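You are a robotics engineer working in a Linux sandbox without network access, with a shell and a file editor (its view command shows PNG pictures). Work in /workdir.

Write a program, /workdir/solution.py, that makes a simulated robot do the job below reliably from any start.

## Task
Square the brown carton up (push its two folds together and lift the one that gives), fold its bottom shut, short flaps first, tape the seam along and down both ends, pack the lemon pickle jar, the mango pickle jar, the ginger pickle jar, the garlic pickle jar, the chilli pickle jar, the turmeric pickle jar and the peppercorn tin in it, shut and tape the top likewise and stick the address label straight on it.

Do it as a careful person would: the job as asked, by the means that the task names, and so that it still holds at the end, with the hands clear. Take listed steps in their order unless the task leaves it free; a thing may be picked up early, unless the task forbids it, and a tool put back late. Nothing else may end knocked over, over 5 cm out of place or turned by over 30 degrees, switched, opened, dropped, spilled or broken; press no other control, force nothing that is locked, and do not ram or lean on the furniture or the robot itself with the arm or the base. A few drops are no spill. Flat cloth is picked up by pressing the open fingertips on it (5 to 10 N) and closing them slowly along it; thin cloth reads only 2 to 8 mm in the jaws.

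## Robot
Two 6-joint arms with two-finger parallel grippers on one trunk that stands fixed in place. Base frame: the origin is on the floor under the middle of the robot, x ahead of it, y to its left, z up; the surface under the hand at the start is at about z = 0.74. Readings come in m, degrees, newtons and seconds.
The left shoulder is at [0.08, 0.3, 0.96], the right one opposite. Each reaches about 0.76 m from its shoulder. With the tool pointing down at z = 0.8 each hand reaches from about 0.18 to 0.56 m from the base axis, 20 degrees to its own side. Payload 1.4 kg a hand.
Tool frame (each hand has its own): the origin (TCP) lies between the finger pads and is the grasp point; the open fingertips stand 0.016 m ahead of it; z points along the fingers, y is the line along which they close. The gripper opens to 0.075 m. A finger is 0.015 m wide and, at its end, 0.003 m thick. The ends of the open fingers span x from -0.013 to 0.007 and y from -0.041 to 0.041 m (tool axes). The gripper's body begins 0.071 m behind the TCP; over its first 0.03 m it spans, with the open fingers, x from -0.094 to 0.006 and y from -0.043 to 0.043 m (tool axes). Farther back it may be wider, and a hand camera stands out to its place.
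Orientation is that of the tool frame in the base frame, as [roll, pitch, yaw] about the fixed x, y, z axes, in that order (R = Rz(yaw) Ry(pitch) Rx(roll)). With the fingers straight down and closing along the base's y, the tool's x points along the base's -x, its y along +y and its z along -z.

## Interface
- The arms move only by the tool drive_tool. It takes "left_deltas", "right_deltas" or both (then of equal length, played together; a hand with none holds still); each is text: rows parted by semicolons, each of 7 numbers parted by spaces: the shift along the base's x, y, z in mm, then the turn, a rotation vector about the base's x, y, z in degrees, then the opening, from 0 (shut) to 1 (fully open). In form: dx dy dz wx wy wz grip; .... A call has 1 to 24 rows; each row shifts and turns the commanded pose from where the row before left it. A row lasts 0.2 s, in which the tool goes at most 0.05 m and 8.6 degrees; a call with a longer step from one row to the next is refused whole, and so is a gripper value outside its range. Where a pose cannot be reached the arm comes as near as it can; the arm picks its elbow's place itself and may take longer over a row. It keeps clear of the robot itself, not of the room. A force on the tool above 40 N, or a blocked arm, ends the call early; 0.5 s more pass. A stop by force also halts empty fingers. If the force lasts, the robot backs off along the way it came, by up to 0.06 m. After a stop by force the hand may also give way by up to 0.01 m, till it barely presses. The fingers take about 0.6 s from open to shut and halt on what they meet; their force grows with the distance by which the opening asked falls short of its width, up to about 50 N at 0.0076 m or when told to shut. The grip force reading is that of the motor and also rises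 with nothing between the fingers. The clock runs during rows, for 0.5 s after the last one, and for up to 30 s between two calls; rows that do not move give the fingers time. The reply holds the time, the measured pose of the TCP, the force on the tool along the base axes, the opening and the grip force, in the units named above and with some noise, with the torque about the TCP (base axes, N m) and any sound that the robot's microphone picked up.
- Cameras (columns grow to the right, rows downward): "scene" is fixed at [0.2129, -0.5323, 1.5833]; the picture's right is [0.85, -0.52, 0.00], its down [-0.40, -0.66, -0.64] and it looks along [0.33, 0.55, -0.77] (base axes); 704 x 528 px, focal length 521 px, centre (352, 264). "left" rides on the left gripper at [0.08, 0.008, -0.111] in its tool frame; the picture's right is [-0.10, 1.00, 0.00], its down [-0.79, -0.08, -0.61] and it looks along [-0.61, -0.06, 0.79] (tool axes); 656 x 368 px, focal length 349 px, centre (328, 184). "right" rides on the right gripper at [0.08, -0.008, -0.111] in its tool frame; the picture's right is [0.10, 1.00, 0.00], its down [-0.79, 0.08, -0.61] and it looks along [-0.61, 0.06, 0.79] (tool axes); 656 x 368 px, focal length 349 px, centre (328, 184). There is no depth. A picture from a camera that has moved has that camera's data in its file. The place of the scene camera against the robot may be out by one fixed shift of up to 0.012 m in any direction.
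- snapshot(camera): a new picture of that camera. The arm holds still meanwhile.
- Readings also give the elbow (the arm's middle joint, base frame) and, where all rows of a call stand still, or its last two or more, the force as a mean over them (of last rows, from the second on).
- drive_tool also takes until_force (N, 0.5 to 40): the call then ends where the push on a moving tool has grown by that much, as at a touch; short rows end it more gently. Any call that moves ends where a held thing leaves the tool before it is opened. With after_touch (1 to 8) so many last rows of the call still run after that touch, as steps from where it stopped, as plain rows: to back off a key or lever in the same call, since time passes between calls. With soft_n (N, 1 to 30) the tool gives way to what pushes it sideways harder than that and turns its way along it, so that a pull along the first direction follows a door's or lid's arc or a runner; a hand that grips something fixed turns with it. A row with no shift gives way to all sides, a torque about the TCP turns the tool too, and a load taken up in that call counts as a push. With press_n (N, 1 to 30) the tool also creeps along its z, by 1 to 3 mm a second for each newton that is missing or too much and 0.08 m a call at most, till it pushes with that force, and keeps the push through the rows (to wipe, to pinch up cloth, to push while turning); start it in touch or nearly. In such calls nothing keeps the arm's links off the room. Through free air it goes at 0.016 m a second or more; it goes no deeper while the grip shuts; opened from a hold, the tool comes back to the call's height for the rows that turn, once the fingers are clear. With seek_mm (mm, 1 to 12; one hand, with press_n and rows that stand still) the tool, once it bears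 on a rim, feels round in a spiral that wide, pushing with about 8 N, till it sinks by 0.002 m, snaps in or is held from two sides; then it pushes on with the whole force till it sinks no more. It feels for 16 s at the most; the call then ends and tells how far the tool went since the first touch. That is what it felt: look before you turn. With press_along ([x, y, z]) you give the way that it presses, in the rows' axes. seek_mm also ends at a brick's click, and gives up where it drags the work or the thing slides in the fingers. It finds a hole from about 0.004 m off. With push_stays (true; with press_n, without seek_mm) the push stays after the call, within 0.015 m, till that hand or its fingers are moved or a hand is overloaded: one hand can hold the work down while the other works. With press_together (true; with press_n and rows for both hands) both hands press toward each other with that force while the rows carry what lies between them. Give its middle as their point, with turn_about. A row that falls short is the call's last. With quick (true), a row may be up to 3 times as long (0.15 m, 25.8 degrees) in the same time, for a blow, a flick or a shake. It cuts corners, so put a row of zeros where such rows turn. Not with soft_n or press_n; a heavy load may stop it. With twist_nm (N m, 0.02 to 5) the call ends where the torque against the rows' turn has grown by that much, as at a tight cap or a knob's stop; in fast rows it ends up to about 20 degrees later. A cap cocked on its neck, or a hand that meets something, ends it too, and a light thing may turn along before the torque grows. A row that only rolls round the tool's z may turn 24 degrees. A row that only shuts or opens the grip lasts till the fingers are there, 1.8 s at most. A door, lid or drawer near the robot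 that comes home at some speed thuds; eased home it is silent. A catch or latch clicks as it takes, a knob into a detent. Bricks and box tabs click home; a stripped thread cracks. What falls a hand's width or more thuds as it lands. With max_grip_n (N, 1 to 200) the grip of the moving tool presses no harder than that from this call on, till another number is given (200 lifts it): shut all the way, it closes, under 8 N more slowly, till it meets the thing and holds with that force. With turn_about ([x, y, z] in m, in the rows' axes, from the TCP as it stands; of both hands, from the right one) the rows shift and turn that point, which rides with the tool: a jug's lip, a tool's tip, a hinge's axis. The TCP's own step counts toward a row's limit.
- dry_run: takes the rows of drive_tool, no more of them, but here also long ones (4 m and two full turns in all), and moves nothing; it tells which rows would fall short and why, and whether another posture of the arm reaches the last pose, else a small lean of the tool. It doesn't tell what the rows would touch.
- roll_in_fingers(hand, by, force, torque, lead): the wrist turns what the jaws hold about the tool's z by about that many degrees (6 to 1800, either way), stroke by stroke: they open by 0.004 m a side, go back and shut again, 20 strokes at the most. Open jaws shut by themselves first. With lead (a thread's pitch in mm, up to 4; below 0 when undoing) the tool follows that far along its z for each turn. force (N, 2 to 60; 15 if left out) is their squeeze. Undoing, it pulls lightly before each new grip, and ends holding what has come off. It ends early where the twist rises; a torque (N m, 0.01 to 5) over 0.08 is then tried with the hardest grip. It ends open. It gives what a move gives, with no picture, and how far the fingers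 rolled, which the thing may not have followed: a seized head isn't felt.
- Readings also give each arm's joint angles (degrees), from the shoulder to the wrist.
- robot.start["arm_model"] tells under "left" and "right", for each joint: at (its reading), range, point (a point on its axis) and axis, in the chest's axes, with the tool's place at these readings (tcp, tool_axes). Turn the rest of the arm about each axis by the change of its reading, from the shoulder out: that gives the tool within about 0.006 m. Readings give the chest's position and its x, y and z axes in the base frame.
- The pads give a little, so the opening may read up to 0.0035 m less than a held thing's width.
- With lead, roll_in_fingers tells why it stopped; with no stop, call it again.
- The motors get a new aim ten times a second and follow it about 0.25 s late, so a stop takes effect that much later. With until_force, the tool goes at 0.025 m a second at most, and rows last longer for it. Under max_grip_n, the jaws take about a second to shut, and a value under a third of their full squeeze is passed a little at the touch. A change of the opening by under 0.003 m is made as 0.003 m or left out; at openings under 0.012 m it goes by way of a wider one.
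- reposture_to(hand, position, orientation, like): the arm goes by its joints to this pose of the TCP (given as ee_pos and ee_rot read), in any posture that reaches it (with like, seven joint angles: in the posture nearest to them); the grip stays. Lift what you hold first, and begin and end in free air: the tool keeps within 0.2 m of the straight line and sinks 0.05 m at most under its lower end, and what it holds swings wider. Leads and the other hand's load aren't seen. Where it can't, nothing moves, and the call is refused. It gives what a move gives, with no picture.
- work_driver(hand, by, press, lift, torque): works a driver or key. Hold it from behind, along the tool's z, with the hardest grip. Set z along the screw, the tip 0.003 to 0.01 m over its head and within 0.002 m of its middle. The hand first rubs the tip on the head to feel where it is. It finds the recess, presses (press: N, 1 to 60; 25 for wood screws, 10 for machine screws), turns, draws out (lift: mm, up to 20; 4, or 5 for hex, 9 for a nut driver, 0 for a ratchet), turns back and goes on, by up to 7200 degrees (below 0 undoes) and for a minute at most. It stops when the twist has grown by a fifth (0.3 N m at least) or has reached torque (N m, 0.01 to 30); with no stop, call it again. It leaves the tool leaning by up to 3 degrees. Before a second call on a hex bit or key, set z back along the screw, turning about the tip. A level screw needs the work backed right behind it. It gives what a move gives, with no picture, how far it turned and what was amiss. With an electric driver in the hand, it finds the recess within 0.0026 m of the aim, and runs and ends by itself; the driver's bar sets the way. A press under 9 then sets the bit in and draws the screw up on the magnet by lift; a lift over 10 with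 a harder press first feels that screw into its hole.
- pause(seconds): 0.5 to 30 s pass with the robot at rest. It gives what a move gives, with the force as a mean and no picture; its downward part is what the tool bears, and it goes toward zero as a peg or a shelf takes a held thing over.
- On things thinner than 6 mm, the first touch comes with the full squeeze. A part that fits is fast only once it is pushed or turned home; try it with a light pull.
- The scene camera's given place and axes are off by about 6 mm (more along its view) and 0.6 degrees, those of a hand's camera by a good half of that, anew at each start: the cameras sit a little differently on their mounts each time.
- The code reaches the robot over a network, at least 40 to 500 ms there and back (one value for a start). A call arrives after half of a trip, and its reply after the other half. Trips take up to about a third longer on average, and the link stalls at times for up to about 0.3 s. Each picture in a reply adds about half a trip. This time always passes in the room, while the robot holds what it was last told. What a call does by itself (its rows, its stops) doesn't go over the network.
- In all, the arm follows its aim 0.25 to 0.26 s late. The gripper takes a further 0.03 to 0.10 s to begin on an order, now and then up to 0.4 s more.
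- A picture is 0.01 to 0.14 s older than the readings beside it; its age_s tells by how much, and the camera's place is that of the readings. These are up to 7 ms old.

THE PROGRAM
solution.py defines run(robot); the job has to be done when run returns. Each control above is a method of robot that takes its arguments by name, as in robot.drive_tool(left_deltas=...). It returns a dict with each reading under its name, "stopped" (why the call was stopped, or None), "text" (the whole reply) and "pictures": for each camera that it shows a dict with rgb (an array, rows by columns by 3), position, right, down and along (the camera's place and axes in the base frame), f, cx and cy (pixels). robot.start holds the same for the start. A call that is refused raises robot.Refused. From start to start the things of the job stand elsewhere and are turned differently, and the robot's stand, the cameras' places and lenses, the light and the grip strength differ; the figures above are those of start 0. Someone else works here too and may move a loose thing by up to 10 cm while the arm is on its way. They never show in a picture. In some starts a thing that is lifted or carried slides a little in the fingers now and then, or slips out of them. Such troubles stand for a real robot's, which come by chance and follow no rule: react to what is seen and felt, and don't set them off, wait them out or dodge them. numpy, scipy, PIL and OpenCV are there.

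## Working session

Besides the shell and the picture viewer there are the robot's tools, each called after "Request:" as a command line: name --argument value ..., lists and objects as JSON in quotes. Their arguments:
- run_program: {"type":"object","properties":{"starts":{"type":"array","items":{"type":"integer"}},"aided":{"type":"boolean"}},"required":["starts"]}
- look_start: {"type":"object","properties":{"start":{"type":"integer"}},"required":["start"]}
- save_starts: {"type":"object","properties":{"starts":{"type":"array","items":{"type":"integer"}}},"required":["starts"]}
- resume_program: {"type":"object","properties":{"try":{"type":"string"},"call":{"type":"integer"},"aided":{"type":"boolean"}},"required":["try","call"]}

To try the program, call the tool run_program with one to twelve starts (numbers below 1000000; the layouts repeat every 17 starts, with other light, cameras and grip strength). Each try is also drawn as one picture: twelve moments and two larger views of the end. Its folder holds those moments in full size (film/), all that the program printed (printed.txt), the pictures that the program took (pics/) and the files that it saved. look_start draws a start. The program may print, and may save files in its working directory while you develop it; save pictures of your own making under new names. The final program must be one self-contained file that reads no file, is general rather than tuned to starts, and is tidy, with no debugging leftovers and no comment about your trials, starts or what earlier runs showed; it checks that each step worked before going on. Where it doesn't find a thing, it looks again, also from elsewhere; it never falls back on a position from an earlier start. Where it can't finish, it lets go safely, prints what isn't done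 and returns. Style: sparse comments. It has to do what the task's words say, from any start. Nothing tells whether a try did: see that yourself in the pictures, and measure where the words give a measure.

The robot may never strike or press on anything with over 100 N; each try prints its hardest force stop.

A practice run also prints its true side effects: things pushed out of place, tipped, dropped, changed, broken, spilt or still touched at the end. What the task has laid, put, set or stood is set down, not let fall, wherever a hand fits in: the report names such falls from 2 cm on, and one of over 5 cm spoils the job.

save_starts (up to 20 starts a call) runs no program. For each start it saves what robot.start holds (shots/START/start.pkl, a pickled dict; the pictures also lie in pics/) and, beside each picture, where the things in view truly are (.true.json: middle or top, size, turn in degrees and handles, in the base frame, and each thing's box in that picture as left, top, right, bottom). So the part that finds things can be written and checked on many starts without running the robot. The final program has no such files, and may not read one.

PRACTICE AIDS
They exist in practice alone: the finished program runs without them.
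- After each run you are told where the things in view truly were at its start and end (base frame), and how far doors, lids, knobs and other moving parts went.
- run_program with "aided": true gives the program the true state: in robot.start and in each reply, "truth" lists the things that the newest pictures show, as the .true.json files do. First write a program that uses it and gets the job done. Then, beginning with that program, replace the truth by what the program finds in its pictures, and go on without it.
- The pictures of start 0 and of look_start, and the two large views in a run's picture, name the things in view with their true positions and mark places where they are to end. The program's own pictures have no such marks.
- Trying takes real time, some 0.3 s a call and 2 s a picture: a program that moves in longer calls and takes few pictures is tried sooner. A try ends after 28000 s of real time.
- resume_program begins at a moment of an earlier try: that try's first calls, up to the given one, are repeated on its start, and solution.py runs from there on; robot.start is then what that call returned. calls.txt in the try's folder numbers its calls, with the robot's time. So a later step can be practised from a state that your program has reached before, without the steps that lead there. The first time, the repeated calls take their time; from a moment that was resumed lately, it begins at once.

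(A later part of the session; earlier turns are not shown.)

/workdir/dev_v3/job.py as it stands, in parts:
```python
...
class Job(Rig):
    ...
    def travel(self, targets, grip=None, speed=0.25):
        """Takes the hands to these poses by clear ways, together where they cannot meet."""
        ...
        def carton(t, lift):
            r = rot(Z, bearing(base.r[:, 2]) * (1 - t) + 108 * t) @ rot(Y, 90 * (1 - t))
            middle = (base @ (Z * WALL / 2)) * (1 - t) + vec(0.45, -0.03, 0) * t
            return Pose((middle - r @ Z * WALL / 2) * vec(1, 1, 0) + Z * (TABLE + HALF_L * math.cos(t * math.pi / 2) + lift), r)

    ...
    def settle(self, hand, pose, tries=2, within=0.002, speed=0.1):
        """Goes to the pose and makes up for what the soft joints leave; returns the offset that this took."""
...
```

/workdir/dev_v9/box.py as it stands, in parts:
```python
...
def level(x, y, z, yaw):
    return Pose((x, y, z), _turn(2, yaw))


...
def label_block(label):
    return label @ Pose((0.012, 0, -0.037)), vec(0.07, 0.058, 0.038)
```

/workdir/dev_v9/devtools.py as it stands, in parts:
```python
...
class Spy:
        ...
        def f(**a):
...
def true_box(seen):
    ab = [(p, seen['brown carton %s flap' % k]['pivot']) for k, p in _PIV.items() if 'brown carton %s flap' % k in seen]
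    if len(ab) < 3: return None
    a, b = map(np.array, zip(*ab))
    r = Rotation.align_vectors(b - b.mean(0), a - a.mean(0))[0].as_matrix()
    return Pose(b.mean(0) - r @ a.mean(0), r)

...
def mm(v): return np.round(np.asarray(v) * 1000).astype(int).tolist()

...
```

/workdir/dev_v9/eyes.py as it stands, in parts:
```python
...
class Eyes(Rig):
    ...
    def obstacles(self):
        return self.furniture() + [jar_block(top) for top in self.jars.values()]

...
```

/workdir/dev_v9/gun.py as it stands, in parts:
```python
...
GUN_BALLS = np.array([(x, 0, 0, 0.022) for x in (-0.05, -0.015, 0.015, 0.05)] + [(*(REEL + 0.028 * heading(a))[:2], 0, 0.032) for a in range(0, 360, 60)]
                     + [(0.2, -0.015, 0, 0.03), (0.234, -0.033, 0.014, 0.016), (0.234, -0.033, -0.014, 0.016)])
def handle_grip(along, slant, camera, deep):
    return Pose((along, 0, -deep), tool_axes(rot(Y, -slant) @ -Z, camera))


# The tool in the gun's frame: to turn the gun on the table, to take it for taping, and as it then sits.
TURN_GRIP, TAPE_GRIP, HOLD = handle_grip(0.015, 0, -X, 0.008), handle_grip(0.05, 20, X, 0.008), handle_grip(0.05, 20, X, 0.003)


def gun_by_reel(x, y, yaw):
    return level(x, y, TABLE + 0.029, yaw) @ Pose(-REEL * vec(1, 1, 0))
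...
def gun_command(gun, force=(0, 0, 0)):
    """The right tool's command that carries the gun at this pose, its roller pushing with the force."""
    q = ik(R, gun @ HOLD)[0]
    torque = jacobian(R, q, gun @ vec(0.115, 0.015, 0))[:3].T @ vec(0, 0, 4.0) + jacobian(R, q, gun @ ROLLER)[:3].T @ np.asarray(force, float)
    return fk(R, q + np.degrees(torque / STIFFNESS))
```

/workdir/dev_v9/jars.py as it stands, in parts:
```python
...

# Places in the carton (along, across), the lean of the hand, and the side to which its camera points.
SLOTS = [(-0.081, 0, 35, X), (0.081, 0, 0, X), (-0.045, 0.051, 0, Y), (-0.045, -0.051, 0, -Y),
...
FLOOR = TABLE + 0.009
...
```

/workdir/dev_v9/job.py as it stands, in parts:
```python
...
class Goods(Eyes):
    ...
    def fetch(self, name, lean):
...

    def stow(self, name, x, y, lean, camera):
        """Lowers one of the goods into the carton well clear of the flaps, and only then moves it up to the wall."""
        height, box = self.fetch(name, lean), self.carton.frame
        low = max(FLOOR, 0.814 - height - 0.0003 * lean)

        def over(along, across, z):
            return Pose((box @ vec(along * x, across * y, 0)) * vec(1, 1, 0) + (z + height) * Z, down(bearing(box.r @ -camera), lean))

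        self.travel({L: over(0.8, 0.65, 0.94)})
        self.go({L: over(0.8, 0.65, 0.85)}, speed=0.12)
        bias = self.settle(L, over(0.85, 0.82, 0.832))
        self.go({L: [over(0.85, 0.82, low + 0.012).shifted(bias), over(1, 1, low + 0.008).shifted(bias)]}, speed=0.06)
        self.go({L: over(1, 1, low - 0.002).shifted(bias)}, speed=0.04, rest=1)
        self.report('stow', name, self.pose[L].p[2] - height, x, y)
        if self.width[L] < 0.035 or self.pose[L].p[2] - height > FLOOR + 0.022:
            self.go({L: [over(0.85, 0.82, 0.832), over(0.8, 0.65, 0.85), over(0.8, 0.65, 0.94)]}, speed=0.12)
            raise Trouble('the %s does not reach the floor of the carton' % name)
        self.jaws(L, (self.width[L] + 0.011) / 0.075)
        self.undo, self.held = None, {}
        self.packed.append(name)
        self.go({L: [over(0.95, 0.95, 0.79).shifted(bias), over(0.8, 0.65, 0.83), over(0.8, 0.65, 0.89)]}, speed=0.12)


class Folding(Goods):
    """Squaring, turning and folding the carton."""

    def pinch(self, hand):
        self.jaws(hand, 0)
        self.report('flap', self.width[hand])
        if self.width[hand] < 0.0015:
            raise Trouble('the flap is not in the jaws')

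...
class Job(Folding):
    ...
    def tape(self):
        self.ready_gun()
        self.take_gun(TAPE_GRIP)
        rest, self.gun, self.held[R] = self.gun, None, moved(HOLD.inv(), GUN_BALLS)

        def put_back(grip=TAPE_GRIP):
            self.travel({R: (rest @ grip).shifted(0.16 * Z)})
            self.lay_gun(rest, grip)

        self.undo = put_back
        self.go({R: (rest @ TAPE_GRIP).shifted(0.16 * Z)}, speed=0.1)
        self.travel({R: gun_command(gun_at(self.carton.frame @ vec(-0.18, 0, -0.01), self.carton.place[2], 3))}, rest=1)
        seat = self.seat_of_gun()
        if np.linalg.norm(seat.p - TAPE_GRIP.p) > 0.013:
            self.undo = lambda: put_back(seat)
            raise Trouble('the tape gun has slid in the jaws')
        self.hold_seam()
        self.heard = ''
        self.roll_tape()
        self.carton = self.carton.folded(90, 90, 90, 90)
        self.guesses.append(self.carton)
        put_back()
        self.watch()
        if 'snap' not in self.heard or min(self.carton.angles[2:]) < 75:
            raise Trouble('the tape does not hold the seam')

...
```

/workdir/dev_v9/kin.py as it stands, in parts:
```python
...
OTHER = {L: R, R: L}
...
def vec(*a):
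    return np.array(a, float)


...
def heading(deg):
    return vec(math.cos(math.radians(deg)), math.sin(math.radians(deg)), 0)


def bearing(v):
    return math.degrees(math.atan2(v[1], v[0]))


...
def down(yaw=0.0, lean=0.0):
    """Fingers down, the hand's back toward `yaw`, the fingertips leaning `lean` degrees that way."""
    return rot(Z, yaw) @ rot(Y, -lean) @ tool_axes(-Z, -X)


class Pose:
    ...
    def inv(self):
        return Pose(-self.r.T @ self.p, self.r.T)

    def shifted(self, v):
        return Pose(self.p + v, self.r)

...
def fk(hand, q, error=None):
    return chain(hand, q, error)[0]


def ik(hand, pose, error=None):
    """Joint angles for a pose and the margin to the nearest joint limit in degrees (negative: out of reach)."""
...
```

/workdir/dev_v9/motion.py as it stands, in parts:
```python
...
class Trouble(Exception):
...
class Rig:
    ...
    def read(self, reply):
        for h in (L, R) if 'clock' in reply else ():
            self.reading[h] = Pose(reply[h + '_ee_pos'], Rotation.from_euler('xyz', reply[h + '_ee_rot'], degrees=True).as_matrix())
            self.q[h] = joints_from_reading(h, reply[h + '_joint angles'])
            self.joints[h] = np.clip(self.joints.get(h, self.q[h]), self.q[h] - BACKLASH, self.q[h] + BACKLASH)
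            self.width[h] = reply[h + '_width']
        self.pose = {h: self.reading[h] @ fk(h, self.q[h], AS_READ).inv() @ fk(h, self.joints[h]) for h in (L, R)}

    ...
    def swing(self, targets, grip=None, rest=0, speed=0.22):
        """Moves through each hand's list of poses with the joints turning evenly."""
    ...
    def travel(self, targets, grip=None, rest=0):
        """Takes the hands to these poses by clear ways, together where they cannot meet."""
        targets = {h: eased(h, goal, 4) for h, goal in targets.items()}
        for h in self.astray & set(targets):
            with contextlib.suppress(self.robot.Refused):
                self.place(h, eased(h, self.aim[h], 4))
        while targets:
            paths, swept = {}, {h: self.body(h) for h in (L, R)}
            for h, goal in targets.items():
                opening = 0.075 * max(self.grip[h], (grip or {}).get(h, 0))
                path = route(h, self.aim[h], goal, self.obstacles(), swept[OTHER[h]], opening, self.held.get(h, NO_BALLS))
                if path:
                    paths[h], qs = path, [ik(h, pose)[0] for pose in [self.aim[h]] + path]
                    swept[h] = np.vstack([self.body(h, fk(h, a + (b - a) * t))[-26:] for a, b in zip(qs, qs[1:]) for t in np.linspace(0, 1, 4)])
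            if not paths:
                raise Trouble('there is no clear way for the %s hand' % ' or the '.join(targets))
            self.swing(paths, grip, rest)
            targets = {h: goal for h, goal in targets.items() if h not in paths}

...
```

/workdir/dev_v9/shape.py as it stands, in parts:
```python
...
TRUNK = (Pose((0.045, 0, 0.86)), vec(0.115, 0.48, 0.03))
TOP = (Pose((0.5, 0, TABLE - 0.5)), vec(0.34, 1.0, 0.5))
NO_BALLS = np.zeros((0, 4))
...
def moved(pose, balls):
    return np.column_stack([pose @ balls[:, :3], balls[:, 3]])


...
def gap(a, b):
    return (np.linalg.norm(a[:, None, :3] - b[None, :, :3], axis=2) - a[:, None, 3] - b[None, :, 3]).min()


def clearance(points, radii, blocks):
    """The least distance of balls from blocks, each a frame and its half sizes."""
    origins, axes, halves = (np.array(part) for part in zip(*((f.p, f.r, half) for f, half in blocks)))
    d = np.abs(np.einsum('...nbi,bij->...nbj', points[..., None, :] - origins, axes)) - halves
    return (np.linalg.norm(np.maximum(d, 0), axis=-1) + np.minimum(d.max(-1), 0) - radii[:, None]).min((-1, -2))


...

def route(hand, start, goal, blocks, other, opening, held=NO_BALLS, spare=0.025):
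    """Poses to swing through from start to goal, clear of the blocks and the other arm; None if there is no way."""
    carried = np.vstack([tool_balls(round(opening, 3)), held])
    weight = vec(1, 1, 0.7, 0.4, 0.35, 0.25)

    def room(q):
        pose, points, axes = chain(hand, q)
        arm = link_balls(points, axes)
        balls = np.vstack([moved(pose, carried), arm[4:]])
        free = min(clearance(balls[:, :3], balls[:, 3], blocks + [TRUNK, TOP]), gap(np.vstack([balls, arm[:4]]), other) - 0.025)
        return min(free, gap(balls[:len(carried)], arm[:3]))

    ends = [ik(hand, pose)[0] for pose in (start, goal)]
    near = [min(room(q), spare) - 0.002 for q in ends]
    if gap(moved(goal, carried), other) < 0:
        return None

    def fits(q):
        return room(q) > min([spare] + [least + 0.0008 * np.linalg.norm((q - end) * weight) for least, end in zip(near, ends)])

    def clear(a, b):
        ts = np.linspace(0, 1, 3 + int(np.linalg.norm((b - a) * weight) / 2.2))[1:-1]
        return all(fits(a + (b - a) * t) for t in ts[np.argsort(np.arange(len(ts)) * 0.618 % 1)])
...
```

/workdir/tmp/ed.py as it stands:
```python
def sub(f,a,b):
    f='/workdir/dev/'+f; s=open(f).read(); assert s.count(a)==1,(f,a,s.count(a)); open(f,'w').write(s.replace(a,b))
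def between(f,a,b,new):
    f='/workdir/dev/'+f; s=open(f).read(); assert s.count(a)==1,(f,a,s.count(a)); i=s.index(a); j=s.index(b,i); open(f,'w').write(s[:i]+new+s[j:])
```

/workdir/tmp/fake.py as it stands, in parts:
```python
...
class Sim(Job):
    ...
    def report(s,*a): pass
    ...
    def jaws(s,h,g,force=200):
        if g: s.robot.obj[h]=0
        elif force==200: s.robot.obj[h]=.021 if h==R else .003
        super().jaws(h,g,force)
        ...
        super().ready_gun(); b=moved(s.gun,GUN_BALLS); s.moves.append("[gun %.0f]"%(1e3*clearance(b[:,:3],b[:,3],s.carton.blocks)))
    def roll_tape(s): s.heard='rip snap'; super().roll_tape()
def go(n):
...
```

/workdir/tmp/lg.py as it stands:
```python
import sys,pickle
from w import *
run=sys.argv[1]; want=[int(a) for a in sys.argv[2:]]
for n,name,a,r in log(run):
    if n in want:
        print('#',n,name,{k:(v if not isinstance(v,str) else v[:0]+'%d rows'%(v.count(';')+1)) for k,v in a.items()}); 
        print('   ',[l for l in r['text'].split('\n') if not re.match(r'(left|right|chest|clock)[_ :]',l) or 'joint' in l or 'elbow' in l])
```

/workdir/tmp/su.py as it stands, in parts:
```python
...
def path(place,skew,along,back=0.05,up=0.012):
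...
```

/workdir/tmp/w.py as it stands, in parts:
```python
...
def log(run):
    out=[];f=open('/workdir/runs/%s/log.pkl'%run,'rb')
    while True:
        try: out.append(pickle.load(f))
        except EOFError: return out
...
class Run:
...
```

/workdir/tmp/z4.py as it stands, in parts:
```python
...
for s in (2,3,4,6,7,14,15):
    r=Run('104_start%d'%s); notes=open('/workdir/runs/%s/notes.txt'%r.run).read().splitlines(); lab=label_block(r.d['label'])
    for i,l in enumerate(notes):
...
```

```bash
cd /workdir/tmp; cat > z6.py <<'E'
from w import *
for run in sys.argv[1:]:
    r=Run(run); notes=open('/workdir/runs/%s/notes.txt'%r.run).read(); box=None; tr={}
    for n,name,_,rep in r.log:
        T={t['name']:t for t in rep.get('truth',[])}; f=true_box(T)
        if f is not None:
            u=f.r[:,0]*np.sign(f.r[:,0]@heading(130)); box=level(*f.p[:2],TABLE,bearing(u))
        for k,t in T.items():
            if k in GOODS and box is not None: tr.setdefault(k,{})[n]=(mm(box.inv()@vec(*t['centre'])),t['tilt'])
    out=[]
    for m in re.finditer(r'#(\d+) stow (.*?) (0\.\d+)',notes):
        n=int(m[1]); t=tr.get(m[2],{}); a=t.get(n-2); b=t.get(n); c=t.get(n+2)
        out.append('%s %s>%s%s'%(m[2][:2],a and a[0][:2],c and c[0][:2],'' if not b or max(b[1],c[1] if c else 0)<4 else ' T%d'%b[1]))
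    print(run[4:],' '.join(out).replace(', ',','))
E
python z6.py 104_start{2,3,4,5,6,7,9,10,11,13,14,15}
```

```text
start2 le [-67,0]>[-84,0] ma [73,7]>[85,7] gi [-30,45]>[-37,53] ga [-31,-35]>[-34,-47] ch [43,52]>[54,53] tu [47,-37]>[55,-46] pe [9,4]>[10,6] T1
start3 le [-66,3]>[-64,5] ma [70,4]>[85,-1] gi [-34,41]>[-38,50] ga [-35,-37]>[-41,-46] ch [41,42]>[52,46] tu [40,-37]>[50,-49] pe [5,5]>[7,0]
start4 le [-65,0]>[-77,0] ma [78,5]>[83,5] gi [-28,38]>[-34,45] ga [-30,-38]>[-33,-47] ch [46,45]>[53,50] tu [46,-37]>[56,-47] pe [5,4]>[9,3]
start5 le [-67,0]>[-64,1] ma [66,0]>[84,-3] gi [-35,40]>[-40,47] ga [-35,-40]>[-38,-48] ch [43,37]>[52,44] tu [40,-36]>[50,-46] pe [1,0]>[4,-3]
start6 le [-63,4]>[-65,5] ma [67,1]>[81,-2] gi [-34,36]>[-37,45] ga [-35,-34]>[-39,-44] ch [43,41]>[51,49] tu [43,-36]>[51,-44] pe [4,1]>[4,0]
start7 le [-62,0]>[-76,-2] ma [77,5]>[83,2] gi [-29,42]>[-26,49] T2 ga [-26,-37]>[-17,-47] T1 ch [51,40]>[61,48] tu [51,-37]>[59,-47] pe [16,2]>[13,0] T1
start9 le [-66,0]>[-64,0] ma [71,-2]>[85,-1] gi [-35,37]>[-36,45] ga [-35,-41]>[-37,-52] ch [41,39]>[49,47] tu [42,-41]>[51,-53] pe [4,-1]>[7,-1]
start10 le [-60,-2]>[-56,0] ma [74,-3]>[84,-3] gi [-32,36]>[-24,27] T18 ga [-33,-41]>[-40,-52] ch [46,40]>[54,47] tu [45,-41]>[52,-52] pe [7,-1]>[-1,-1] T31 pe [9,-2]>[8,0] T1 pe [6,-2]>[5,1] T1 pe [9,-2]>[7,0] T1
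start11 le [-64,3]>[-82,1] ma [79,13]>[84,10] gi [-34,40]>[-39,49] ga [-33,-38]>[-40,-49] ch [42,37]>[47,49] tu [42,-39]>[52,-48] pe [3,-1]>[3,-3]
start13 le [-65,-1]>[-64,-2] ma [70,-2]>[85,-2] gi [-33,39]>[-38,46] ga [-35,-39]>[-41,-49] ch [43,38]>[51,46] tu [41,-39]>[49,-48] pe [4,1]>[5,-1]
start14 le [-61,2]>[-57,5] ma [68,2]>[83,1] gi [-38,41]>[-35,28] T19 gi [-34,42]>[-40,49] ga [-35,-40]>[-39,-50] ch [42,45]>[51,50] tu [39,-41]>[50,-52] pe [7,1]>[9,-4]
start15 le [-62,-2]>[-60,1] ma [71,1]>[84,1] gi [-32,44]>[-36,52] ga [-35,-37]>[-40,-48] ch [44,41]>[53,49] tu [39,-38]>[48,-46] pe [9,3]>[10,0]
```

```bash
cd /workdir/tmp; cat > z7.py <<'E'
from w import *
seen=set()
for d in sorted(glob.glob('/workdir/runs/*/log.pkl'),key=os.path.getmtime):
    run=d.split('/')[-2]
    try: lg=log(run)
    except Exception as e: continue
    for i,(n,name,a,rep) in enumerate(lg):
        if rep.get('stopped') and 'left the tool' in str(rep['stopped']):
            h='left' if 'left hand' in rep['stopped'] else 'right'
            prev=[x for x in lg[:i] if 'clock' in x[3]]; grab=[x for x in prev if x[2].get('max_grip_n') is not None]
            if not grab: continue
            g=grab[-1]; key=(run.split('_')[1],n)
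            if key in seen: continue
            seen.add(key); rows=a.get(h+'_deltas','').count(';')+1
            print(run,n,rep['stopped'][:17],'of',rows,h[0],'force',g[2]['max_grip_n'],'grabbed at',mm(g[3][h+'_ee_pos']),'calls since',n-g[0],'t %.1f'%(rep['clock']-g[3]['clock']),'now',mm(rep[h+'_ee_pos']))
E
python z7.py | tail -40
```

```text
067_start6 355 stopped in row 3  of 3 l force 30 grabbed at [563, 220, 805] calls since 2 t 2.5 now [536, 224, 882]
081_start13 28 stopped in row 3  of 3 l force 30 grabbed at [609, 17, 820] calls since 2 t 3.7 now [581, 30, 929]
081_start16 59 stopped in row 4  of 4 l force 30 grabbed at [380, 181, 813] calls since 1 t 1.9 now [376, 183, 847]
083_start0 28 stopped in row 3  of 3 l force 30 grabbed at [622, 74, 803] calls since 2 t 3.4 now [595, 75, 937]
087_start13 55 stopped in row 5  of 8 l force 30 grabbed at [361, 245, 804] calls since 1 t 2.5 now [365, 243, 870]
094_start5 230 stopped in row 3  of 3 l force 200 grabbed at [309, -68, 967] calls since 5 t 12.3 now [311, -2, 953]
094_start1 420 stopped in row 9  of 9 l force 30 grabbed at [616, 299, 798] calls since 1 t 3.3 now [624, 299, 902]
094_start16 379 stopped in row 6  of 9 l force 30 grabbed at [512, 256, 807] calls since 1 t 2.2 now [517, 256, 872]
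094_start0 319 stopped in row 4  of 12 l force 30 grabbed at [516, 322, 806] calls since 2 t 5.3 now [527, 321, 1043]
094_start12 27 stopped in row 7  of 9 l force 30 grabbed at [679, 81, 800] calls since 1 t 2.3 now [683, 81, 888]
097_start6 36 stopped in row 6  of 9 l force 30 grabbed at [608, 346, 800] calls since 1 t 2.9 now [615, 346, 869]
098_start6 156 stopped in row 5  of 9 l force 30 grabbed at [495, 400, 763] calls since 1 t 2.1 now [500, 401, 821]
104_start13 41 stopped in row 7  of 9 l force 30 grabbed at [606, 21, 808] calls since 1 t 2.5 now [612, 18, 896]
104_start13 525 stopped in row 8  of 9 l force 30 grabbed at [641, 377, 808] calls since 1 t 3.1 now [650, 378, 905]
```

```bash
cd /workdir/tmp; cat > e1.py <<'E'
from ed import *
sub('shape.py','''def route(hand, start, goal, blocks, other, opening, held=NO_BALLS, spare=0.025):
    """Poses to swing through from start to goal, clear of the blocks and the other arm; None if there is no way."""''',
'''def route(hand, start, goal, blocks, other, opening, held, droop, spare=0.025):
    """Poses to swing through from start to goal, clear of the blocks and the other arm though a load makes the hand droop; None if there is no way."""''')
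sub('shape.py','balls = np.vstack([moved(pose, carried), arm[4:]])','balls = np.vstack([moved(pose.shifted(-droop * Z), carried), arm[4:]])')
sub('motion.py','''                path = route(h, self.aim[h], goal, self.obstacles(), swept[OTHER[h]], opening, self.held.get(h, NO_BALLS))''',
'''                droop = np.clip(4 * (self.aim[h].p - self.pose[h].p)[2] - 0.01, 0, 0.04) * (h in self.held)
                path = route(h, self.aim[h], goal, self.obstacles(), swept[OTHER[h]], opening, self.held.get(h, NO_BALLS), droop)''')
E
grep -h "r tip.*w22" ../runs/104_start*/moves.txt | awk '$5+0>880 && $5+0<900' | cut -c1-70 | head -30
```

```text
#262 r tip[448, -437, 887] miss[6, 5, 18] F[1, 0, -7] w22
#307 r tip[441, -438, 885] miss[13, 6, 20] F[-3, 2, -4] w22
#337 r tip[384, -74, 899] miss[-2, 1, 1] F[0, -1, -1] w22
#223 r tip[390, -446, 890] miss[8, 5, 14] F[0, 0, -7] w22
#268 r tip[385, -445, 889] miss[13, 4, 16] F[-2, 1, -3] w22
#610 r tip[391, -440, 890] miss[9, 4, 15] F[0, 0, -6] w22
#655 r tip[391, -444, 890] miss[8, 8, 15] F[-1, 2, -4] w22
#300 r tip[434, -374, 889] miss[6, 6, 16] F[3, -1, -6] w22
#345 r tip[428, -371, 887] miss[13, 4, 18] F[-6, 3, -6] w22
#375 r tip[383, -74, 898] miss[-1, 1, 2] F[-5, -5, -2] w22
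#668 r tip[441, -365, 889] miss[7, 6, 16] F[0, 0, -7] w22
#714 r tip[442, -368, 889] miss[6, 9, 16] F[-4, 3, -6] w22
#259 r tip[394, -427, 890] miss[9, 5, 15] F[-3, 2, -6] w22
#305 r tip[388, -424, 887] miss[14, 2, 18] F[0, 0, -2] w22
#623 r tip[393, -427, 891] miss[7, 4, 14] F[-1, 2, -7] w22
#650 r tip[392, -428, 891] miss[7, 5, 14] F[3, -1, -3] w22
#668 r tip[384, -432, 891] miss[7, 6, 14] F[-2, 2, -5] w22
#695 r tip[384, -432, 891] miss[7, 6, 14] F[3, -1, -3] w22
#713 r tip[377, -435, 892] miss[7, 5, 13] F[0, 0, -6] w22
#187 r tip[389, -433, 891] miss[9, 6, 14] F[2, 0, -6] w22
#231 r tip[386, -432, 891] miss[13, 5, 14] F[-2, 3, -3] w22
#260 r tip[385, -88, 899] miss[2, 0, -2] F[1, 0, 1] w22
#261 r tip[381, -75, 899] miss[1, 2, 1] F[-5, -5, -2] w22
#508 r tip[385, -437, 893] miss[8, 5, 12] F[0, 1, -5] w22
#553 r tip[385, -440, 891] miss[9, 8, 14] F[-1, 1, -3] w22
#217 r tip[398, -498, 887] miss[7, 2, 18] F[-1, 2, -6] w22
#264 r tip[394, -499, 895] miss[11, 4, 10] F[-4, 4, -4] w22
#293 r tip[382, -90, 898] miss[5, 2, -1] F[-1, 1, 1] w22
#294 r tip[383, -74, 898] miss[-1, 1, 2] F[-4, -3, -2] w22
#508 r tip[402, -501, 888] miss[8, 6, 17] F[0, 1, -6] w22
```

```bash
cd /workdir/tmp; cat > e1.py <<'E'
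from ed import *
sub('shape.py','''def clearance(points, radii, blocks):
    """The least distance of balls from blocks, each a frame and its half sizes."""''','''def clearances(points, radii, blocks):
    """The least distance of balls from each of the blocks, which are a frame and its half sizes."""''')
sub('shape.py','''- radii[:, None]).min((-1, -2))
''','''- radii[:, None]).min(-2)


def clearance(points, radii, blocks):
    return clearances(points, radii, blocks).min(-1)
''')
between('shape.py','        free = min(clearance(balls[:, :3]','    if gap(moved(goal','''        arms = gap(np.vstack([balls, arm[:4]]), other) - 0.025, gap(balls[:len(carried)], arm[:3])
        return np.r_[clearances(balls[:, :3], balls[:, 3], blocks + [TRUNK, TOP]), arms]

    ends = [ik(hand, pose)[0] for pose in (start, goal)]
    near = [np.minimum(free, np.clip(free.min(), 0.01, spare)) - 0.002 for free in map(room, ends)]
''')
sub('shape.py','''        return room(q) > min([spare] + [least + 0.0008 * np.linalg.norm((q - end) * weight) for least, end in zip(near, ends)])''',
'''        needed = np.minimum(*(least + 0.0008 * np.linalg.norm((q - end) * weight) for least, end in zip(near, ends)))
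        return (room(q) > np.minimum(needed, spare)).all()''')
sub('gun.py','''handle_grip(0.05, 20, X, 0.003)
''','''handle_grip(0.05, 20, X, 0.003)
# Its weight drops the gun below the hand's aim, whether it is carried lying or upright.
CARRIED_GUN = moved(HOLD.inv(), np.vstack([GUN_BALLS + np.r_[0.04 * way, 0] for way in (0 * X, X, -Z)]))
''')
sub('job.py','None, moved(HOLD.inv(), GUN_BALLS)','None, CARRIED_GUN')
between('jars.py','# Places in the carton','FLOOR =','''# Places in the carton: along, across, how far along it is entered, the lean of the hand, and the side to which its camera points.
SLOTS = [(-0.081, 0, -0.069, 35, X), (0.081, 0, 0.069, 0, X), (-0.047, 0.051, -0.014, 0, Y), (-0.047, -0.051, -0.014, 0, -Y),
         (0.045, 0.051, 0.036, 0, Y), (0.045, -0.051, 0.036, 0, -Y), (0.002, 0, 0.002, 0, X)]
''')
between('job.py','    def stow(','class Folding','''    def stow(self, name, x, y, entry, lean, camera):
        """Lowers one of the goods into the carton well clear of the flaps and the others, and only then moves it up to the wall."""
        height, box = self.fetch(name, lean), self.carton.frame
        low = max(FLOOR, 0.814 - height - 0.0003 * lean)

        def over(along, across, z):
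            return Pose((box @ vec(along, across * y, 0)) * vec(1, 1, 0) + (z + height) * Z, down(bearing(box.r @ -camera), lean))

        way_in = [over(0.94 * entry, 0.65, 0.94), over(0.94 * entry, 0.65, 0.85), over(entry, 0.82, 0.832)]
        self.travel({L: way_in[0]})
        self.go({L: way_in[1]}, speed=0.12)
        bias = self.settle(L, way_in[2])
        self.go({L: [over(entry, 0.82, low + 0.012).shifted(bias), over(x, 1, low + 0.008).shifted(bias)]}, speed=0.06)
        self.go({L: over(x, 1, low - 0.002).shifted(bias)}, speed=0.04, rest=1)
        self.report('stow', name, self.pose[L].p[2] - height, x, y)
        if self.width[L] < 0.035 or self.pose[L].p[2] - height > FLOOR + 0.022:
            self.go({L: way_in[::-1]}, speed=0.12)
            raise Trouble('the %s does not reach the floor of the carton' % name)
        self.jaws(L, (self.width[L] + 0.011) / 0.075)
        self.undo, self.held = None, {}
        self.packed.append(name)
        self.go({L: [over(0.95 * x, 0.95, 0.79).shifted(bias), over(0.8 * x, 0.65, 0.83), over(0.8 * x, 0.65, 0.89)]}, speed=0.12)


''')
E
python e1.py; grep -n "route(" ../dev/*.py; cat >> fake.py <<'E'
E
python - <<'E'
s=open('/workdir/tmp/fake.py').read()
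s=s.replace("""    def roll_tape(s):""","""    def swing(s,targets,*a,**k):
        if R in targets and s.held.get(R) is CARRIED_GUN:
            qs=[ik(R,p)[0] for p in [s.aim[R]]+targets[R]]; lo=9
            for a_,b_ in zip(qs,qs[1:]):
                for t in np.linspace(0,1,25):
                    p=fk(R,a_+(b_-a_)*t); g=p@HOLD.inv(); p=p.shifted(p.p-gun_command(g).p); b=moved(p@HOLD.inv(),GUN_BALLS)
                    lo=min(lo,clearance(b[:,:3],b[:,3],s.carton.blocks+[label_block(s.label)]))
            s.moves.append('<%d:%.0f>'%(len(qs)-1,lo*1e3))
        super().swing(targets,*a,**k)
    def roll_tape(s):""")
open('/workdir/tmp/fake.py','w').write(s)
E
time OMP_NUM_THREADS=1 python fake.py
```

```text
../dev/motion.py:136:                path = route(h, self.aim[h], goal, self.obstacles(), swept[OTHER[h]], opening, self.held.get(h, NO_BALLS))
../dev/shape.py:89:def route(hand, start, goal, blocks, other, opening, held=NO_BALLS, spare=0.025):
0 cpu 6 robot 936 ch36 le0 [gun 72] [gun 72] <3:58> <7:45> le35 ma46 ma0 gi46 gi0 ga0 ch0 tu0 pe0 [gun 97] <5:37> <2:43> | 
1 cpu 5 robot 952 pe36 ch36 le0 gi0 [gun 92] [gun 92] <3:56> <3:43> le35 ma0 gi0 ga0 ch0 tu26 tu0 pe0 [gun 122] <2:50> <2:47> | 
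2 cpu 5 robot 936 pe0 gi0 ch0 le0 [gun 137] [gun 137] <2:48> <3:54> le35 ma0 gi0 ga0 ch0 tu0 pe0 [gun 175] <2:45> <2:47> | 
3 cpu 6 robot 957 le54 gi0 ma0 [gun 15] [gun 15] <5:15> <7:6> le35 ma0 gi0 ga0 ch26 ch0 tu0 pe36 pe0 [gun 30] <3:38> <2:41> | 
4 cpu 5 robot 923 ch0 gi0 ma0 [gun 78] [gun 78] <3:48> <3:57> le35 ma0 gi0 ga0 ch0 tu0 pe0 [gun 110] <2:64> <2:48> | 
5 cpu 6 robot 937 ch0 le0 ma0 [gun 72] [gun 72] <3:58> <7:45> le35 ma0 gi0 ga36 ga0 ch0 tu0 pe36 pe0 [gun 97] <5:37> <2:43> | 
6 cpu 6 robot 977 tu26 ch0 ma0 ch0 [gun 72] [gun 72] <3:58> <7:45> le35 ma0 gi26 gi0 ga0 ch0 tu0 pe36 pe0 [gun 97] <5:37> <2:43> | 
7 cpu 5 robot 960 pe36 ch36 tu0 le0 ga0 ma0 [gun 92] [gun 92] <3:56> <3:43> le35 ma0 gi0 ga0 ch0 tu0 pe0 [gun 122] <2:74> <2:47> | 
8 cpu 7 robot 938 gi36 ga0 ma0 ch0 [gun 72] [gun 72] <3:58> <7:45> le35 ma0 gi0 ga0 ch0 tu0 pe0 [gun 97] <5:44> <2:43> | 
9 cpu 6 robot 1023 ch46 ma26 gi0 tu0 le0 Rpe36 pe14 le26 [gun 72] [gun 72] <3:58> <7:45> le35 ma0 gi0 ga0 ch0 tu0 pe0 [gun 97] <5:37> <2:43> | 
10 cpu 6 robot 976 tu26 le0 ga0 ma0 [gun 78] [gun 78] <3:48> <3:57> le35 ma0 gi0 ga0 ch26 ch0 tu0 pe46 pe0 [gun 110] <2:65> <2:48> | 
11 cpu 6 robot 987 ch46 ga26 pe0 le0 le0 [gun 82] [gun 82] <3:48> <3:49> le35 ma0 gi0 ga0 ch46 ch0 tu36 tu0 pe0 [gun 111] <3:35> <2:44> | 
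12 cpu 6 robot 976 tu46 ga26 pe0 le0 gi0 [gun 78] [gun 78] <3:48> <3:57> le35 ma0 gi0 ga0 ch26 ch0 tu0 pe0 [gun 110] <2:65> <2:48> | 
13 cpu 7 robot 1040 ch36 gi0 le0 gi26 [gun 12] [gun 12] <4:13> <6:7> le35 ma36 ma0 gi26 gi0 ga26 ga0 ch0 tu36 tu0 pe46 pe0 [gun 34] <3:15> <2:44> | 
14 cpu 7 robot 975 pe36 le0 gi0 tu26 [gun 72] [gun 72] <3:58> <7:45> le35 ma0 gi0 ga14 ga0 ch0 tu26 tu0 pe0 [gun 97] <5:44> <2:43> | 
15 cpu 6 robot 956 pe46 gi0 le0 [gun 12] [gun 12] <4:13> <6:7> le35 ma0 gi0 ga0 ch36 ch0 tu26 tu0 pe0 [gun 34] <2:24> <2:44> | 
16 cpu 6 robot 983 pe54 ch0 tu0 ch0 [gun 67] [gun 67] <4:53> <6:63> le35 ma36 ma0 gi36 gi0 ga0 ch0 tu0 pe0 [gun 99] <2:37> <2:47> | 
real	0m52.942s
user	1m40.360s
sys	0m0.147s
```

```bash
cd /workdir; sed -n '/== 2 /,/== 4 /p' runs/104_start3/notes.txt | cut -c1-160; echo; sed -n '/== 1 /,/== 3 /p' runs/104_start13/notes.txt | cut -c1-160 | tail -32;  echo; sed -n '/== 12 /,/== end/p' runs/104_start5/notes.txt | cut -c1-200
```

```text
== 2 stand it bottom up: call 94 t 130
#98 flap 0.0027
#107 carton bottom up [419, -89] [135.   0.   0.   0.  -5.] share 0.84 ERR [-5, -7] 2.5 true [ 1. -0.  1. nan]
#110 carton bottom up [422, -83] [136.   1.  -1.   0.  -2.] share 0.78 ERR [-8, 2] 4.8 true [ 1. -0.  1. -4.]
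#113 carton bottom up [428, -89] [133.   1.   0.  -2.  -2.] share 0.81 ERR [-6, -6] 5.1 true [nan -0.  1. -4.]
#116 carton bottom up [423, -85] [136.   0.   0.   0.  -1.] share 0.78 ERR [-10, -2] 8.4 true [nan -0.  1. -4.]
#119 carton bottom up [421, -81] [137.   0.  -1.   0.   0.] share 0.82 ERR [-7, 3] 7.1 true [ 1. -0.  1. -4.]
#122 carton bottom up [417, -96] [125.   0.   2.  -3.  -7.] share 0.70 ERR [-12, -11] -4.6 true [ 1. -0.  1. -4.]
!! #122 the carton does not stand as it should [295]
#134 carton bottom up [419, -81] [135.   1.  -1.   0.  -2.] share 0.85 ERR [-5, 1] 2.4 true [ 1. -0.  1. nan]
#137 carton bottom up [422, -83] [136.   1.   0.   0.  -2.] share 0.78 ERR [-7, 2] 4.8 true [ 1. -0.  1. -4.]
#140 carton bottom up [432, -88] [132.  -1.   0.   1.   0.] share 0.81 ERR [-2, -6] 5.0 true [nan -0.  1. -4.]
#143 carton bottom up [422, -81] [135.   1.  -1.  -1.  -1.] share 0.78 ERR [-10, 1] 7.2 true [nan -0.  1. -4.]
#146 carton bottom up [421, -82] [136.   0.  -2.   0.  -2.] share 0.82 ERR [-7, 2] 5.7 true [ 1. -0.  1. -4.]
#149 carton bottom up [421, -94] [125.   2.   1.  -2.  -4.] share 0.70 ERR [-6, -8] -5.5 true [ 1. -0.  1. -4.]
== 3 lay the tape gun ready: call 149 t 217
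#152 gun [339, -388] 0 share 0.92 ERR [-1, -1] 0.4
#156 handle 0.0218
#163 gun [363, -467] 52 share 0.91 ERR [-3, 0] -0.2
== 4 fold the short bottom flaps: call 163 t 237

!! #41 stopped in row 7 (left hand): the held thing left the tool; the commanded pose is now the measured one [246, 148, 148, 121, 21, 34]
#53 carton lying [426, 62] [92. -0.] share 0.97
#66 lid chilli lean 36 was [-2, 0] now [-4, 1]
#80 lid ginger lean 0 was [-3, 1] now [-3, 0]
#93 lid lemon  lean 0 was [-2, 1] now [-3, 1]
#109 lid chilli lean 26 was [-6, 1] now [-3, 1]
#123 lid lemon  lean 36 was [-5, 0] now [-2, 1]
!! #125 stopped in row 3 (left hand): the force on the tool passed its limit at 40 N (the readings are from after the stop); the commanded pose is now the measu
#137 carton lying [425, 91] [93. -0.] share 0.97
#140 lid lemon  lean 36 was [-44, 49] now [-1, 1]
#143 lid lemon  lean 36 was [-1, 1] now [-2, 1]
#158 carton lying [428, 89] [92.  2.] share 0.99 ERR [-1, 1] 0.1 true [2.]
#162 miss -0.0011 0.7488
#164 arc 0 0.3773 0.742 0.7503 moved [1, 12] [2.]
#166 arc 8 0.3717 0.742 0.7693 moved [-1, 12] [9.]
#168 arc 14 0.3664 0.7421 0.7883 moved [-1, 12] [16.]
#170 arc 25 0.3614 0.7417 0.8179 moved [-1, 13] [27.]
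#172 arc 45 0.3444 0.7416 0.8617 moved [-1, 12] [48.]
#174 arc 60 0.3249 0.7414 0.8858 moved [-1, 12] [63.]
#176 arc 80 0.2916 0.7414 0.9032 moved [-1, 12] [82.]
#178 arc 102 0.2309 0.7414 0.896 moved [-1, 4] [114.]
#181 arc 134 0.2872 0.9587 0.8717 moved [-14, -54] [135.]
#183 arc 100 0.3081 0.9589 0.9122 moved [-3, -14] [97.]
#188 carton lying [422, 77] [89. 91.] share 0.97 ERR [-3, 2] 1.1 true [91.]
== 2 stand it bottom up: call 188 t 297
#192 flap 0.0027
#201 carton bottom up [424, -87] [130.   1.   0.  -1.  -1.] share 0.95 ERR [-8, 2] 3.6 true [-0. -0.  0. -4.]
#204 flap 0.0026
#213 carton bottom up [447, -81] [136.   2.   0.  -1.   0.] share 0.96 ERR [-3, -2] 1.2 true [-0. -0.  0. nan]
#216 flap 0.0026
#223 carton bottom up [444, -91] [131.   2.   0.  -2.  -1.] share 0.96 ERR [-5, -2] 1.1 true [-1. -0.  0. -4.]
== 3 lay the tape gun ready: call 223 t 356

== 12 stick the label on: call 656 t 1120
#659 label [678, -345] -28 share 0.76 ERR [0, -6] 1.2
#668 label up  moved [1, 0] [90. 90. 90. 90.] label [-221, 91, 57] yaw 13 tilt 41
!! #673 the controller broke the call off; the robot may have moved [699]
#685 carton upright [451, -62] [137.  90.  90.  90.  91.] share 0.82 ERR [-1, 0] 0.2 true [90. 90. 90. nan]
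#688 carton upright [452, -62] [137.  90.  90.  90.  91.] share 0.82 ERR [-1, -1] -0.5 true [90. 90. 90. 90.]
#691 carton upright [453, -64] [137.  90.  90.  90.  91.] share 0.87 ERR [1, -4] -0.0 true [90. 90. 90. 90.]
#694 label [683, -345] -30 share 0.63 ERR [263, -270] 13.2
#697 label [580, -336] 60 share 0.68 ERR [160, -261] 103.0
#700 label [577, -271] -47 share 0.79 ERR [157, -196] -3.9
#703 label [726, -264] -23 share 0.61 ERR [306, -189] 19.6
#706 label [678, -345] -28 share 0.68 ERR [258, -270] 15.5
#715 label up  moved [-1, 4] [90. 90. 90. 90.] label [17, 31, 2] yaw 0 tilt 1
#723 label down  moved [-1, 4] [90. 90. 90. 90.] label [17, 31, 2] yaw 0 tilt 0
#727 stuck [  0.452  -0.062 136.95    0.016   0.034   0.   ] 0.8247 0.9552
== 13 press the label down: call 727 t 1233
#737 stuck [  0.452  -0.062 136.83    0.015   0.034   0.75 ] 0.8236 0.9535
== end: call 737 t 1264
```

```bash
cd /workdir/tmp; sed -n '670,680p' ../runs/104_start5/calls.txt | cut -c1-250; python lg.py 104_start5 672 673 677 678 679 | cut -c1-900; grep -n "#6[67][0-9]" ../runs/104_start5/moves.txt | cut -c1-120; grep -rl "broke the call" ../runs/*/notes.txt ../runs/*/printed.txt
```

```text
670 1143.2 s drive_tool
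671 1144.2 s drive_tool
672 1147.5 s drive_tool
673 1149.3 s drive_tool
674 1153.4 s snapshot
675 1153.8 s snapshot
676 1154.2 s snapshot
677 1155.8 s drive_tool
678 1157.0 s drive_tool
679 1158.8 s drive_tool
680 1159.8 s reposture_to
# 672 drive_tool {'right_deltas': '12 rows'}
    ['left_joint angles: [14.6, -45.0, 0.0, 112.9, 65.8, 98.2, -34.7]', 'left_elbow: [-0.1012, 0.3421, 1.1471]', 'right_joint angles: [58.7, 65.7, 0.0, 59.8, 83.1, 156.8, 24.9]', 'right_elbow: [0.1951, -0.077, 1.0689]', "right joints allow a turn about the tool's z of: [90.0, -150.0]"]
# 673 drive_tool {'right_deltas': '5 rows'}
    ['left_joint angles: [14.6, -45.0, 0.0, 112.9, 65.8, 98.2, -34.7]', 'left_elbow: [-0.1012, 0.3421, 1.1471]', 'right_joint angles: [58.8, 65.9, 0.0, 59.1, 84.3, 157.2, 24.9]', 'right_elbow: [0.195, -0.0771, 1.0681]', "right joints allow a turn about the tool's z of: [90.0, -150.0]"]
# 677 drive_tool {'left_deltas': '3 rows', 'right_deltas': '3 rows'}
    ['left_joint angles: [12.3, -45.4, 0.0, 112.9, 65.8, 96.1, -36.4]', 'left_elbow: [-0.104, 0.336, 1.145]', 'right_joint angles: [68.0, 52.1, 0.0, 66.4, 83.4, 153.7, 21.9]', 'right_elbow: [0.1461, -0.0879, 1.1219]', "left joints allow a turn about the tool's z of: [80.0, -190.0]", "right joints allow a turn about the tool's z of: [100.0, -140.0]"]
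# 678 drive_tool {'left_deltas': '1 rows', 'right_deltas': '1 rows'}
    ['left_joint angles: [12.4, -45.5, 0.0, 112.9, 65.8, 96.1, -36.8]', 'left_elbow: [-0.104, 0.336, 1.145]', 'right_joint angles: [68.0, 52.2, 0.0, 66.3, 83.6, 153.7, 21.9]', 'right_elbow: [0.1461, -0.0879, 1.1219]', "left joints allow a turn about the tool's z of: [80.0, -190.0]", "right joints allow a turn about the tool's z of: [100.0, -140.0]"]
# 679 drive_tool {'left_deltas': '5 rows', 'right_deltas': '5 rows'}
    ['left_joint angles: [16.6, -46.2, 0.0, 107.1, 72.6, 99.3, -33.4]', 'left_elbow: [-0.103, 0.3489, 1.143]', 'right_joint angles: [71.7, 42.0, 0.0, 64.1, 87.3, 153.5, 14.6]', 'right_elbow: [0.1221, -0.113, 1.156]', "left joints allow a turn about the tool's z of: [100.0, -170.0]", "right joints allow a turn about the tool's z of: [0.0, 0.0]"]
489:#660 r tip[597, -306, 834] miss[3, 2, 1] F[-2, 0, 3] w38
490:#661 r tip[606, -308, 814] miss[2, -1, 1] F[-5, 0, 3] w38
491:#662 r tip[608, -307, 815] miss[2, -2, 1] F[-2, 0, 2] w38
492:#663 r tip[644, -327, 815] miss[1, -1, 0] F[-4, 0, 3] w38
493:#664 r tip[646, -328, 822] miss[-1, 0, -6] F[-6, 1, 4] w0
494:#665 r tip[529, -270, 861] miss[0, 2, 0] F[5, 0, -2] w0
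495:#666 r tip[529, -270, 922] miss[1, 2, -1] F[0, -1, -3] w0
496:#669 r tip[390, -53, 927] miss[1, 0, 1] F[-2, -9, 0] w0
497:#670 r tip[397, -60, 912] miss[3, -1, 1] F[-2, -3, 2] w0
498:#671 r tip[400, -61, 913] miss[3, 0, 1] F[-3, -8, 0] w0
499:#672 r tip[391, -55, 850] miss[-1, 5, -3] F[-2, -4, 2] w0
500:#673 r tip[391, -54, 853] miss[-1, 5, -1] F[1, 1, -1] w15
501:#673 r tip[391, -54, 853] miss[-1, 5, -1] F[1, 1, -1] w15
502:#677 l tip[260, 303, 1092] miss[1, -2, -1] F[0, -2, 1] w0 r tip[339, -10, 915] miss[53, -44, -62] F[0, 2, 1] w15
503:#678 l tip[260, 304, 1093] miss[1, -2, -1] F[1, -1, -1] w30 r tip[338, -11, 916] miss[53, -43, -63] F[-2, -2, 0] w30
504:#679 l tip[240, 304, 1112] miss[0, -2, 0] F[1, 3, -2] w30 r tip[319, 5, 996] miss[51, -40, -52] F[0, -2, -2] w30
../runs/104_start5/notes.txt
../runs/104_start5/printed.txt
```

```bash
cd /workdir/tmp; sed -n 1,96p ../dev/sight.py; sed -n 179,248p ../dev/sight.py; python w.py 104_start3 3 0.8 105 106 107 109 121 122
```

```text
from motion import *
from shape import *
from scipy import ndimage


def sample(image, uv):
    uv = np.asarray(uv, np.float32)
    if not uv.size:
        return np.zeros(uv.shape[:-1] + image.shape[2:], image.dtype)
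    flat = uv.reshape(-1, uv.shape[-2], 2)
    return cv2.remap(image, flat[..., 0], flat[..., 1], cv2.INTER_LINEAR).reshape(uv.shape[:-1] + image.shape[2:])


def plane(x0, x1, y0, y1, z, step):
    xs, ys = np.meshgrid(np.arange(x0, x1, step), np.arange(y0, y1, step), indexing='ij')
    return np.stack([xs, ys, np.full(xs.shape, z)], -1)


def ramp(value, low, high):
    return np.clip((value - low) / (high - low), 0, 1)


class View:
    """A picture, the place it was taken from, and which of its pixels the arms leave free."""

    def __init__(self, name, shot, read=None, joints=None):
        self.name, self.q, self.f, self.centre = name, joints, shot['f'], vec(shot['cx'], shot['cy']) - 0.5
        axes = Rotation.from_matrix(np.column_stack([shot['right'], shot['down'], shot['along']])).as_matrix()
        self.pose = self.given = Pose(shot['position'], axes)
        self.log = np.log(cv2.GaussianBlur(shot['rgb'].astype(np.float32), (0, 0), 0.8) + 12)
        self.usable = np.ones(self.log.shape[:2], np.float32)
        if joints is not None:
            self.mount = camera_mount(name)
            self.foot = self.given @ (fk(name, read, AS_READ) @ self.mount).inv()

    def correct(self, arm, lens):
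        """Puts the camera where it truly was, given the errors of its arm and of its own seat."""
        pose = self.given if self.q is None else self.foot @ fk(self.name, self.q, arm) @ self.mount
        self.pose = pose @ Pose(lens[:3], rexp(lens[3:]))

    def project(self, points, pose=None):
        pose = pose or self.pose
        c = (np.asarray(points, float) - pose.p) @ pose.r
        return self.centre + self.f * c[..., :2] / np.maximum(c[..., 2:], 1e-3)

    def on_plane(self, uv, z):
        ray = self.pose.r @ np.r_[(uv - self.centre) / self.f, 1]
        return self.pose.p + ray * (z - self.pose.p[2]) / ray[2]

    def miss(self, uv, point):
        """How far a pixel's ray passes by a point."""
        return np.linalg.norm(np.cross(unit(self.on_plane(uv, TABLE) - self.pose.p), point - self.pose.p))

    def hide_fingers(self, opening):
        mask = np.zeros(self.usable.shape, np.uint8)
        profile = ((0.001, 0.008, 0.002), (0.015, 0.014, 0.004), (0.03, 0.023, 0.009), (0.045, 0.035, 0.017), (0.06, 0.052, 0.023), (0.08, 0.08, 0.026))
        for side in (-1, 1):
            rings = [[(x, side * (opening / 2 + y), 0.018 - back) for x in (0.007, -reach) for y in (0, rib)] for back, reach, rib in profile]
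            for a, b in zip(rings, rings[1:]):
                cv2.fillConvexPoly(mask, cv2.convexHull(self.project(a + b, self.mount).astype(np.int32)), 1)
        mask[int(0.84 * len(mask)):] = 1
        self.usable[cv2.dilate(mask, np.ones((9, 9), np.uint8)) > 0] = 0

    def hide(self, balls):
        for ball in balls:
            way = (ball[:3] - self.pose.p) @ self.pose.r
            if way[2] > 0.5 * np.linalg.norm(way) > ball[3]:
                size = self.f * (ball[3] + 0.006) * np.linalg.norm(way) / way[2] ** 2
                cv2.circle(self.usable, tuple(int(v) for v in self.project(ball[:3])), int(size), 0, -1)

    def table_colour(self):
        uv = self.project(plane(0.28, 0.7, -0.5, 0.45, TABLE, 0.01))
        seen = sample(self.log, uv)[sample(self.usable, uv) > 0.99]
        grey = seen[(np.ptp(seen, axis=1) < 0.25) & (seen.mean(1) > 4.2)]
        return np.median(grey, 0) if len(grey) > 40 else None

    def balance(self, cast):
        self.log = self.log - (cast - cast.mean()).astype(np.float32)
        self.red, self.yellow = self.log[..., 0] - self.log[..., 1], self.log[..., 1] - self.log[..., 2]
        self.tan = ramp(np.minimum(self.red, self.yellow), 0.07, 0.19)
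        self.crimson = ramp(self.red - self.yellow, 0.1, 0.5)
        self.blue = cv2.morphologyEx(ramp(-self.red - self.yellow, 0.2, 0.6), cv2.MORPH_CLOSE, np.ones((7, 7)))
        self.warm = np.maximum(self.tan, self.crimson)
        self.dark = ramp(float(cast.mean()) - self.log.max(2), 0.45, 0.85)


def contrast(image):
    """The products of a picture's gradients, summed over its colours."""
    gx, gy = (cv2.Sobel(image, cv2.CV_32F, *d) / 8 for d in ((1, 0), (0, 1)))
    return (gx * gx).sum(2), (gx * gy).sum(2), (gy * gy).sum(2)


def edge_across(xx, xy, yy, c, s, full):
    across = np.maximum(xx * c * c + 2 * xy * c * s + yy * s * s, 0)
    return np.minimum(np.sqrt(across) - 0.5 * np.sqrt(np.maximum(xx + yy - across, 0)), full) / full

def silhouette(view, solids, shrink=1):
    """The pixels that convex pieces, each given by its corners, would cover."""
    mask = np.zeros((len(view.usable) // shrink, view.usable.shape[1] // shrink), np.uint8)
    for corners in solids:
        if ((corners - view.pose.p) @ view.pose.r[:, 2]).min() > 0.01:
            uv = np.clip((view.project(corners) + 0.5) / shrink - 0.5, -3000, 3000)
            cv2.fillConvexPoly(mask, cv2.convexHull(np.round(uv * 16).astype(np.int32)), 1, cv2.LINE_8, 4)
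    return mask


def outline_match(view, quads, reach):
    """Pairs the outline of flat pieces with the carton's edge in the picture; returns a function giving the misses in pixels."""
    mask, corners = silhouette(view, quads), view.project(quads)
    pieces, weights, normals = [], [], []
    for k, i in np.ndindex(len(quads), 4):
        along = corners[k, i - 1] - corners[k, i]
        normal = vec(along[1], -along[0]) / (np.linalg.norm(along) + 1e-9)
        for t in np.linspace(0, 1, 2 + int(np.linalg.norm(quads[k, i - 1] - quads[k, i]) / 0.015))[1:-1]:
            pieces.append(k)
            weights.append(np.eye(4)[i] * t + np.eye(4)[i - 1] * (1 - t))
            normals.append(normal * np.sign(normal @ (corners[k, i] - corners[k].mean(0))))
    pieces, weights, normals = np.array(pieces), np.array(weights), np.array(normals)
    uv = view.project(np.einsum('ni,nij->nj', weights, quads[pieces]))
    offsets = np.arange(-reach - 5, reach + 5.1, 0.5)
    at = uv[:, None] + normals[:, None] * offsets[:, None]
    fall = -7.5 * ndimage.gaussian_filter1d(sample(view.tan, at), 3, axis=1, order=1)
    fall *= (ndimage.minimum_filter1d(sample(view.usable, at), 9, axis=1) > 0.99) & (np.abs(offsets) <= reach)
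    best = np.arange(len(uv)), (fall * np.exp(-0.5 * (offsets / reach) ** 2)).argmax(1)
    keep = (fall[best] > 0.45) & (sample(mask, uv + 2 * normals) == 0)
    pieces, weights, normals, uv = pieces[keep], weights[keep], normals[keep], at[best][keep]
    return lambda moved: ((view.project(np.einsum('ni,nij->nj', weights, moved[pieces])) - uv) * normals).sum(1)


def cover(views, shade, model, starts, steps, spread, shrink=2, holes=0):
    """Moves a model till its pieces cover the most pixels of a shade and the fewest others; its last pieces may be holes.

    Returns its merit, its values, and the share of its pixels that agree."""
    images = []
    for view in views:
        size = (view.usable.shape[1] // shrink, len(view.usable) // shrink)
        images.append([cv2.resize(a, size, interpolation=cv2.INTER_AREA) for a in ((getattr(view, shade) - 0.5) * view.usable, view.usable)])

    def masks(v):
        solids = model(v)
        for view in views:
            mask = silhouette(view, solids, shrink).astype(np.float32)
            yield mask - 2 * silhouette(view, solids[-holes:], shrink) if holes else mask

    def merit(v, start):
        doubt = 200 * np.sum(np.log1p(((v - start) / spread) ** 2 / 25))
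        return sum(np.vdot(image, mask) for (image, _), mask in zip(images, masks(v))) * shrink ** 2 - doubt

    v = start = max(np.array(starts, float), key=lambda v: merit(v, v))
    best = merit(v, v)
    for scale in (1, 0.5, 0.25, 0.1, 0.04):
        for _ in range(12):
            before = v
            for step in np.diag(steps) * scale:
                for trial in (v + step, v - step):
                    value = merit(trial, start)
                    if value > best:
                        v, best = trial, value
                        break
            if v is before:
                break
            value = merit(2 * v - before, start)
            if value > best:
                v, best = 2 * v - before, value
    seen = sum(np.vdot(usable, np.abs(mask)) for (_, usable), mask in zip(images, masks(v))) * shrink ** 2
    return best, v, 0.5 + merit(v, v) / max(seen, 1000)
[105, 106, 107, 109, 121, 122]
```

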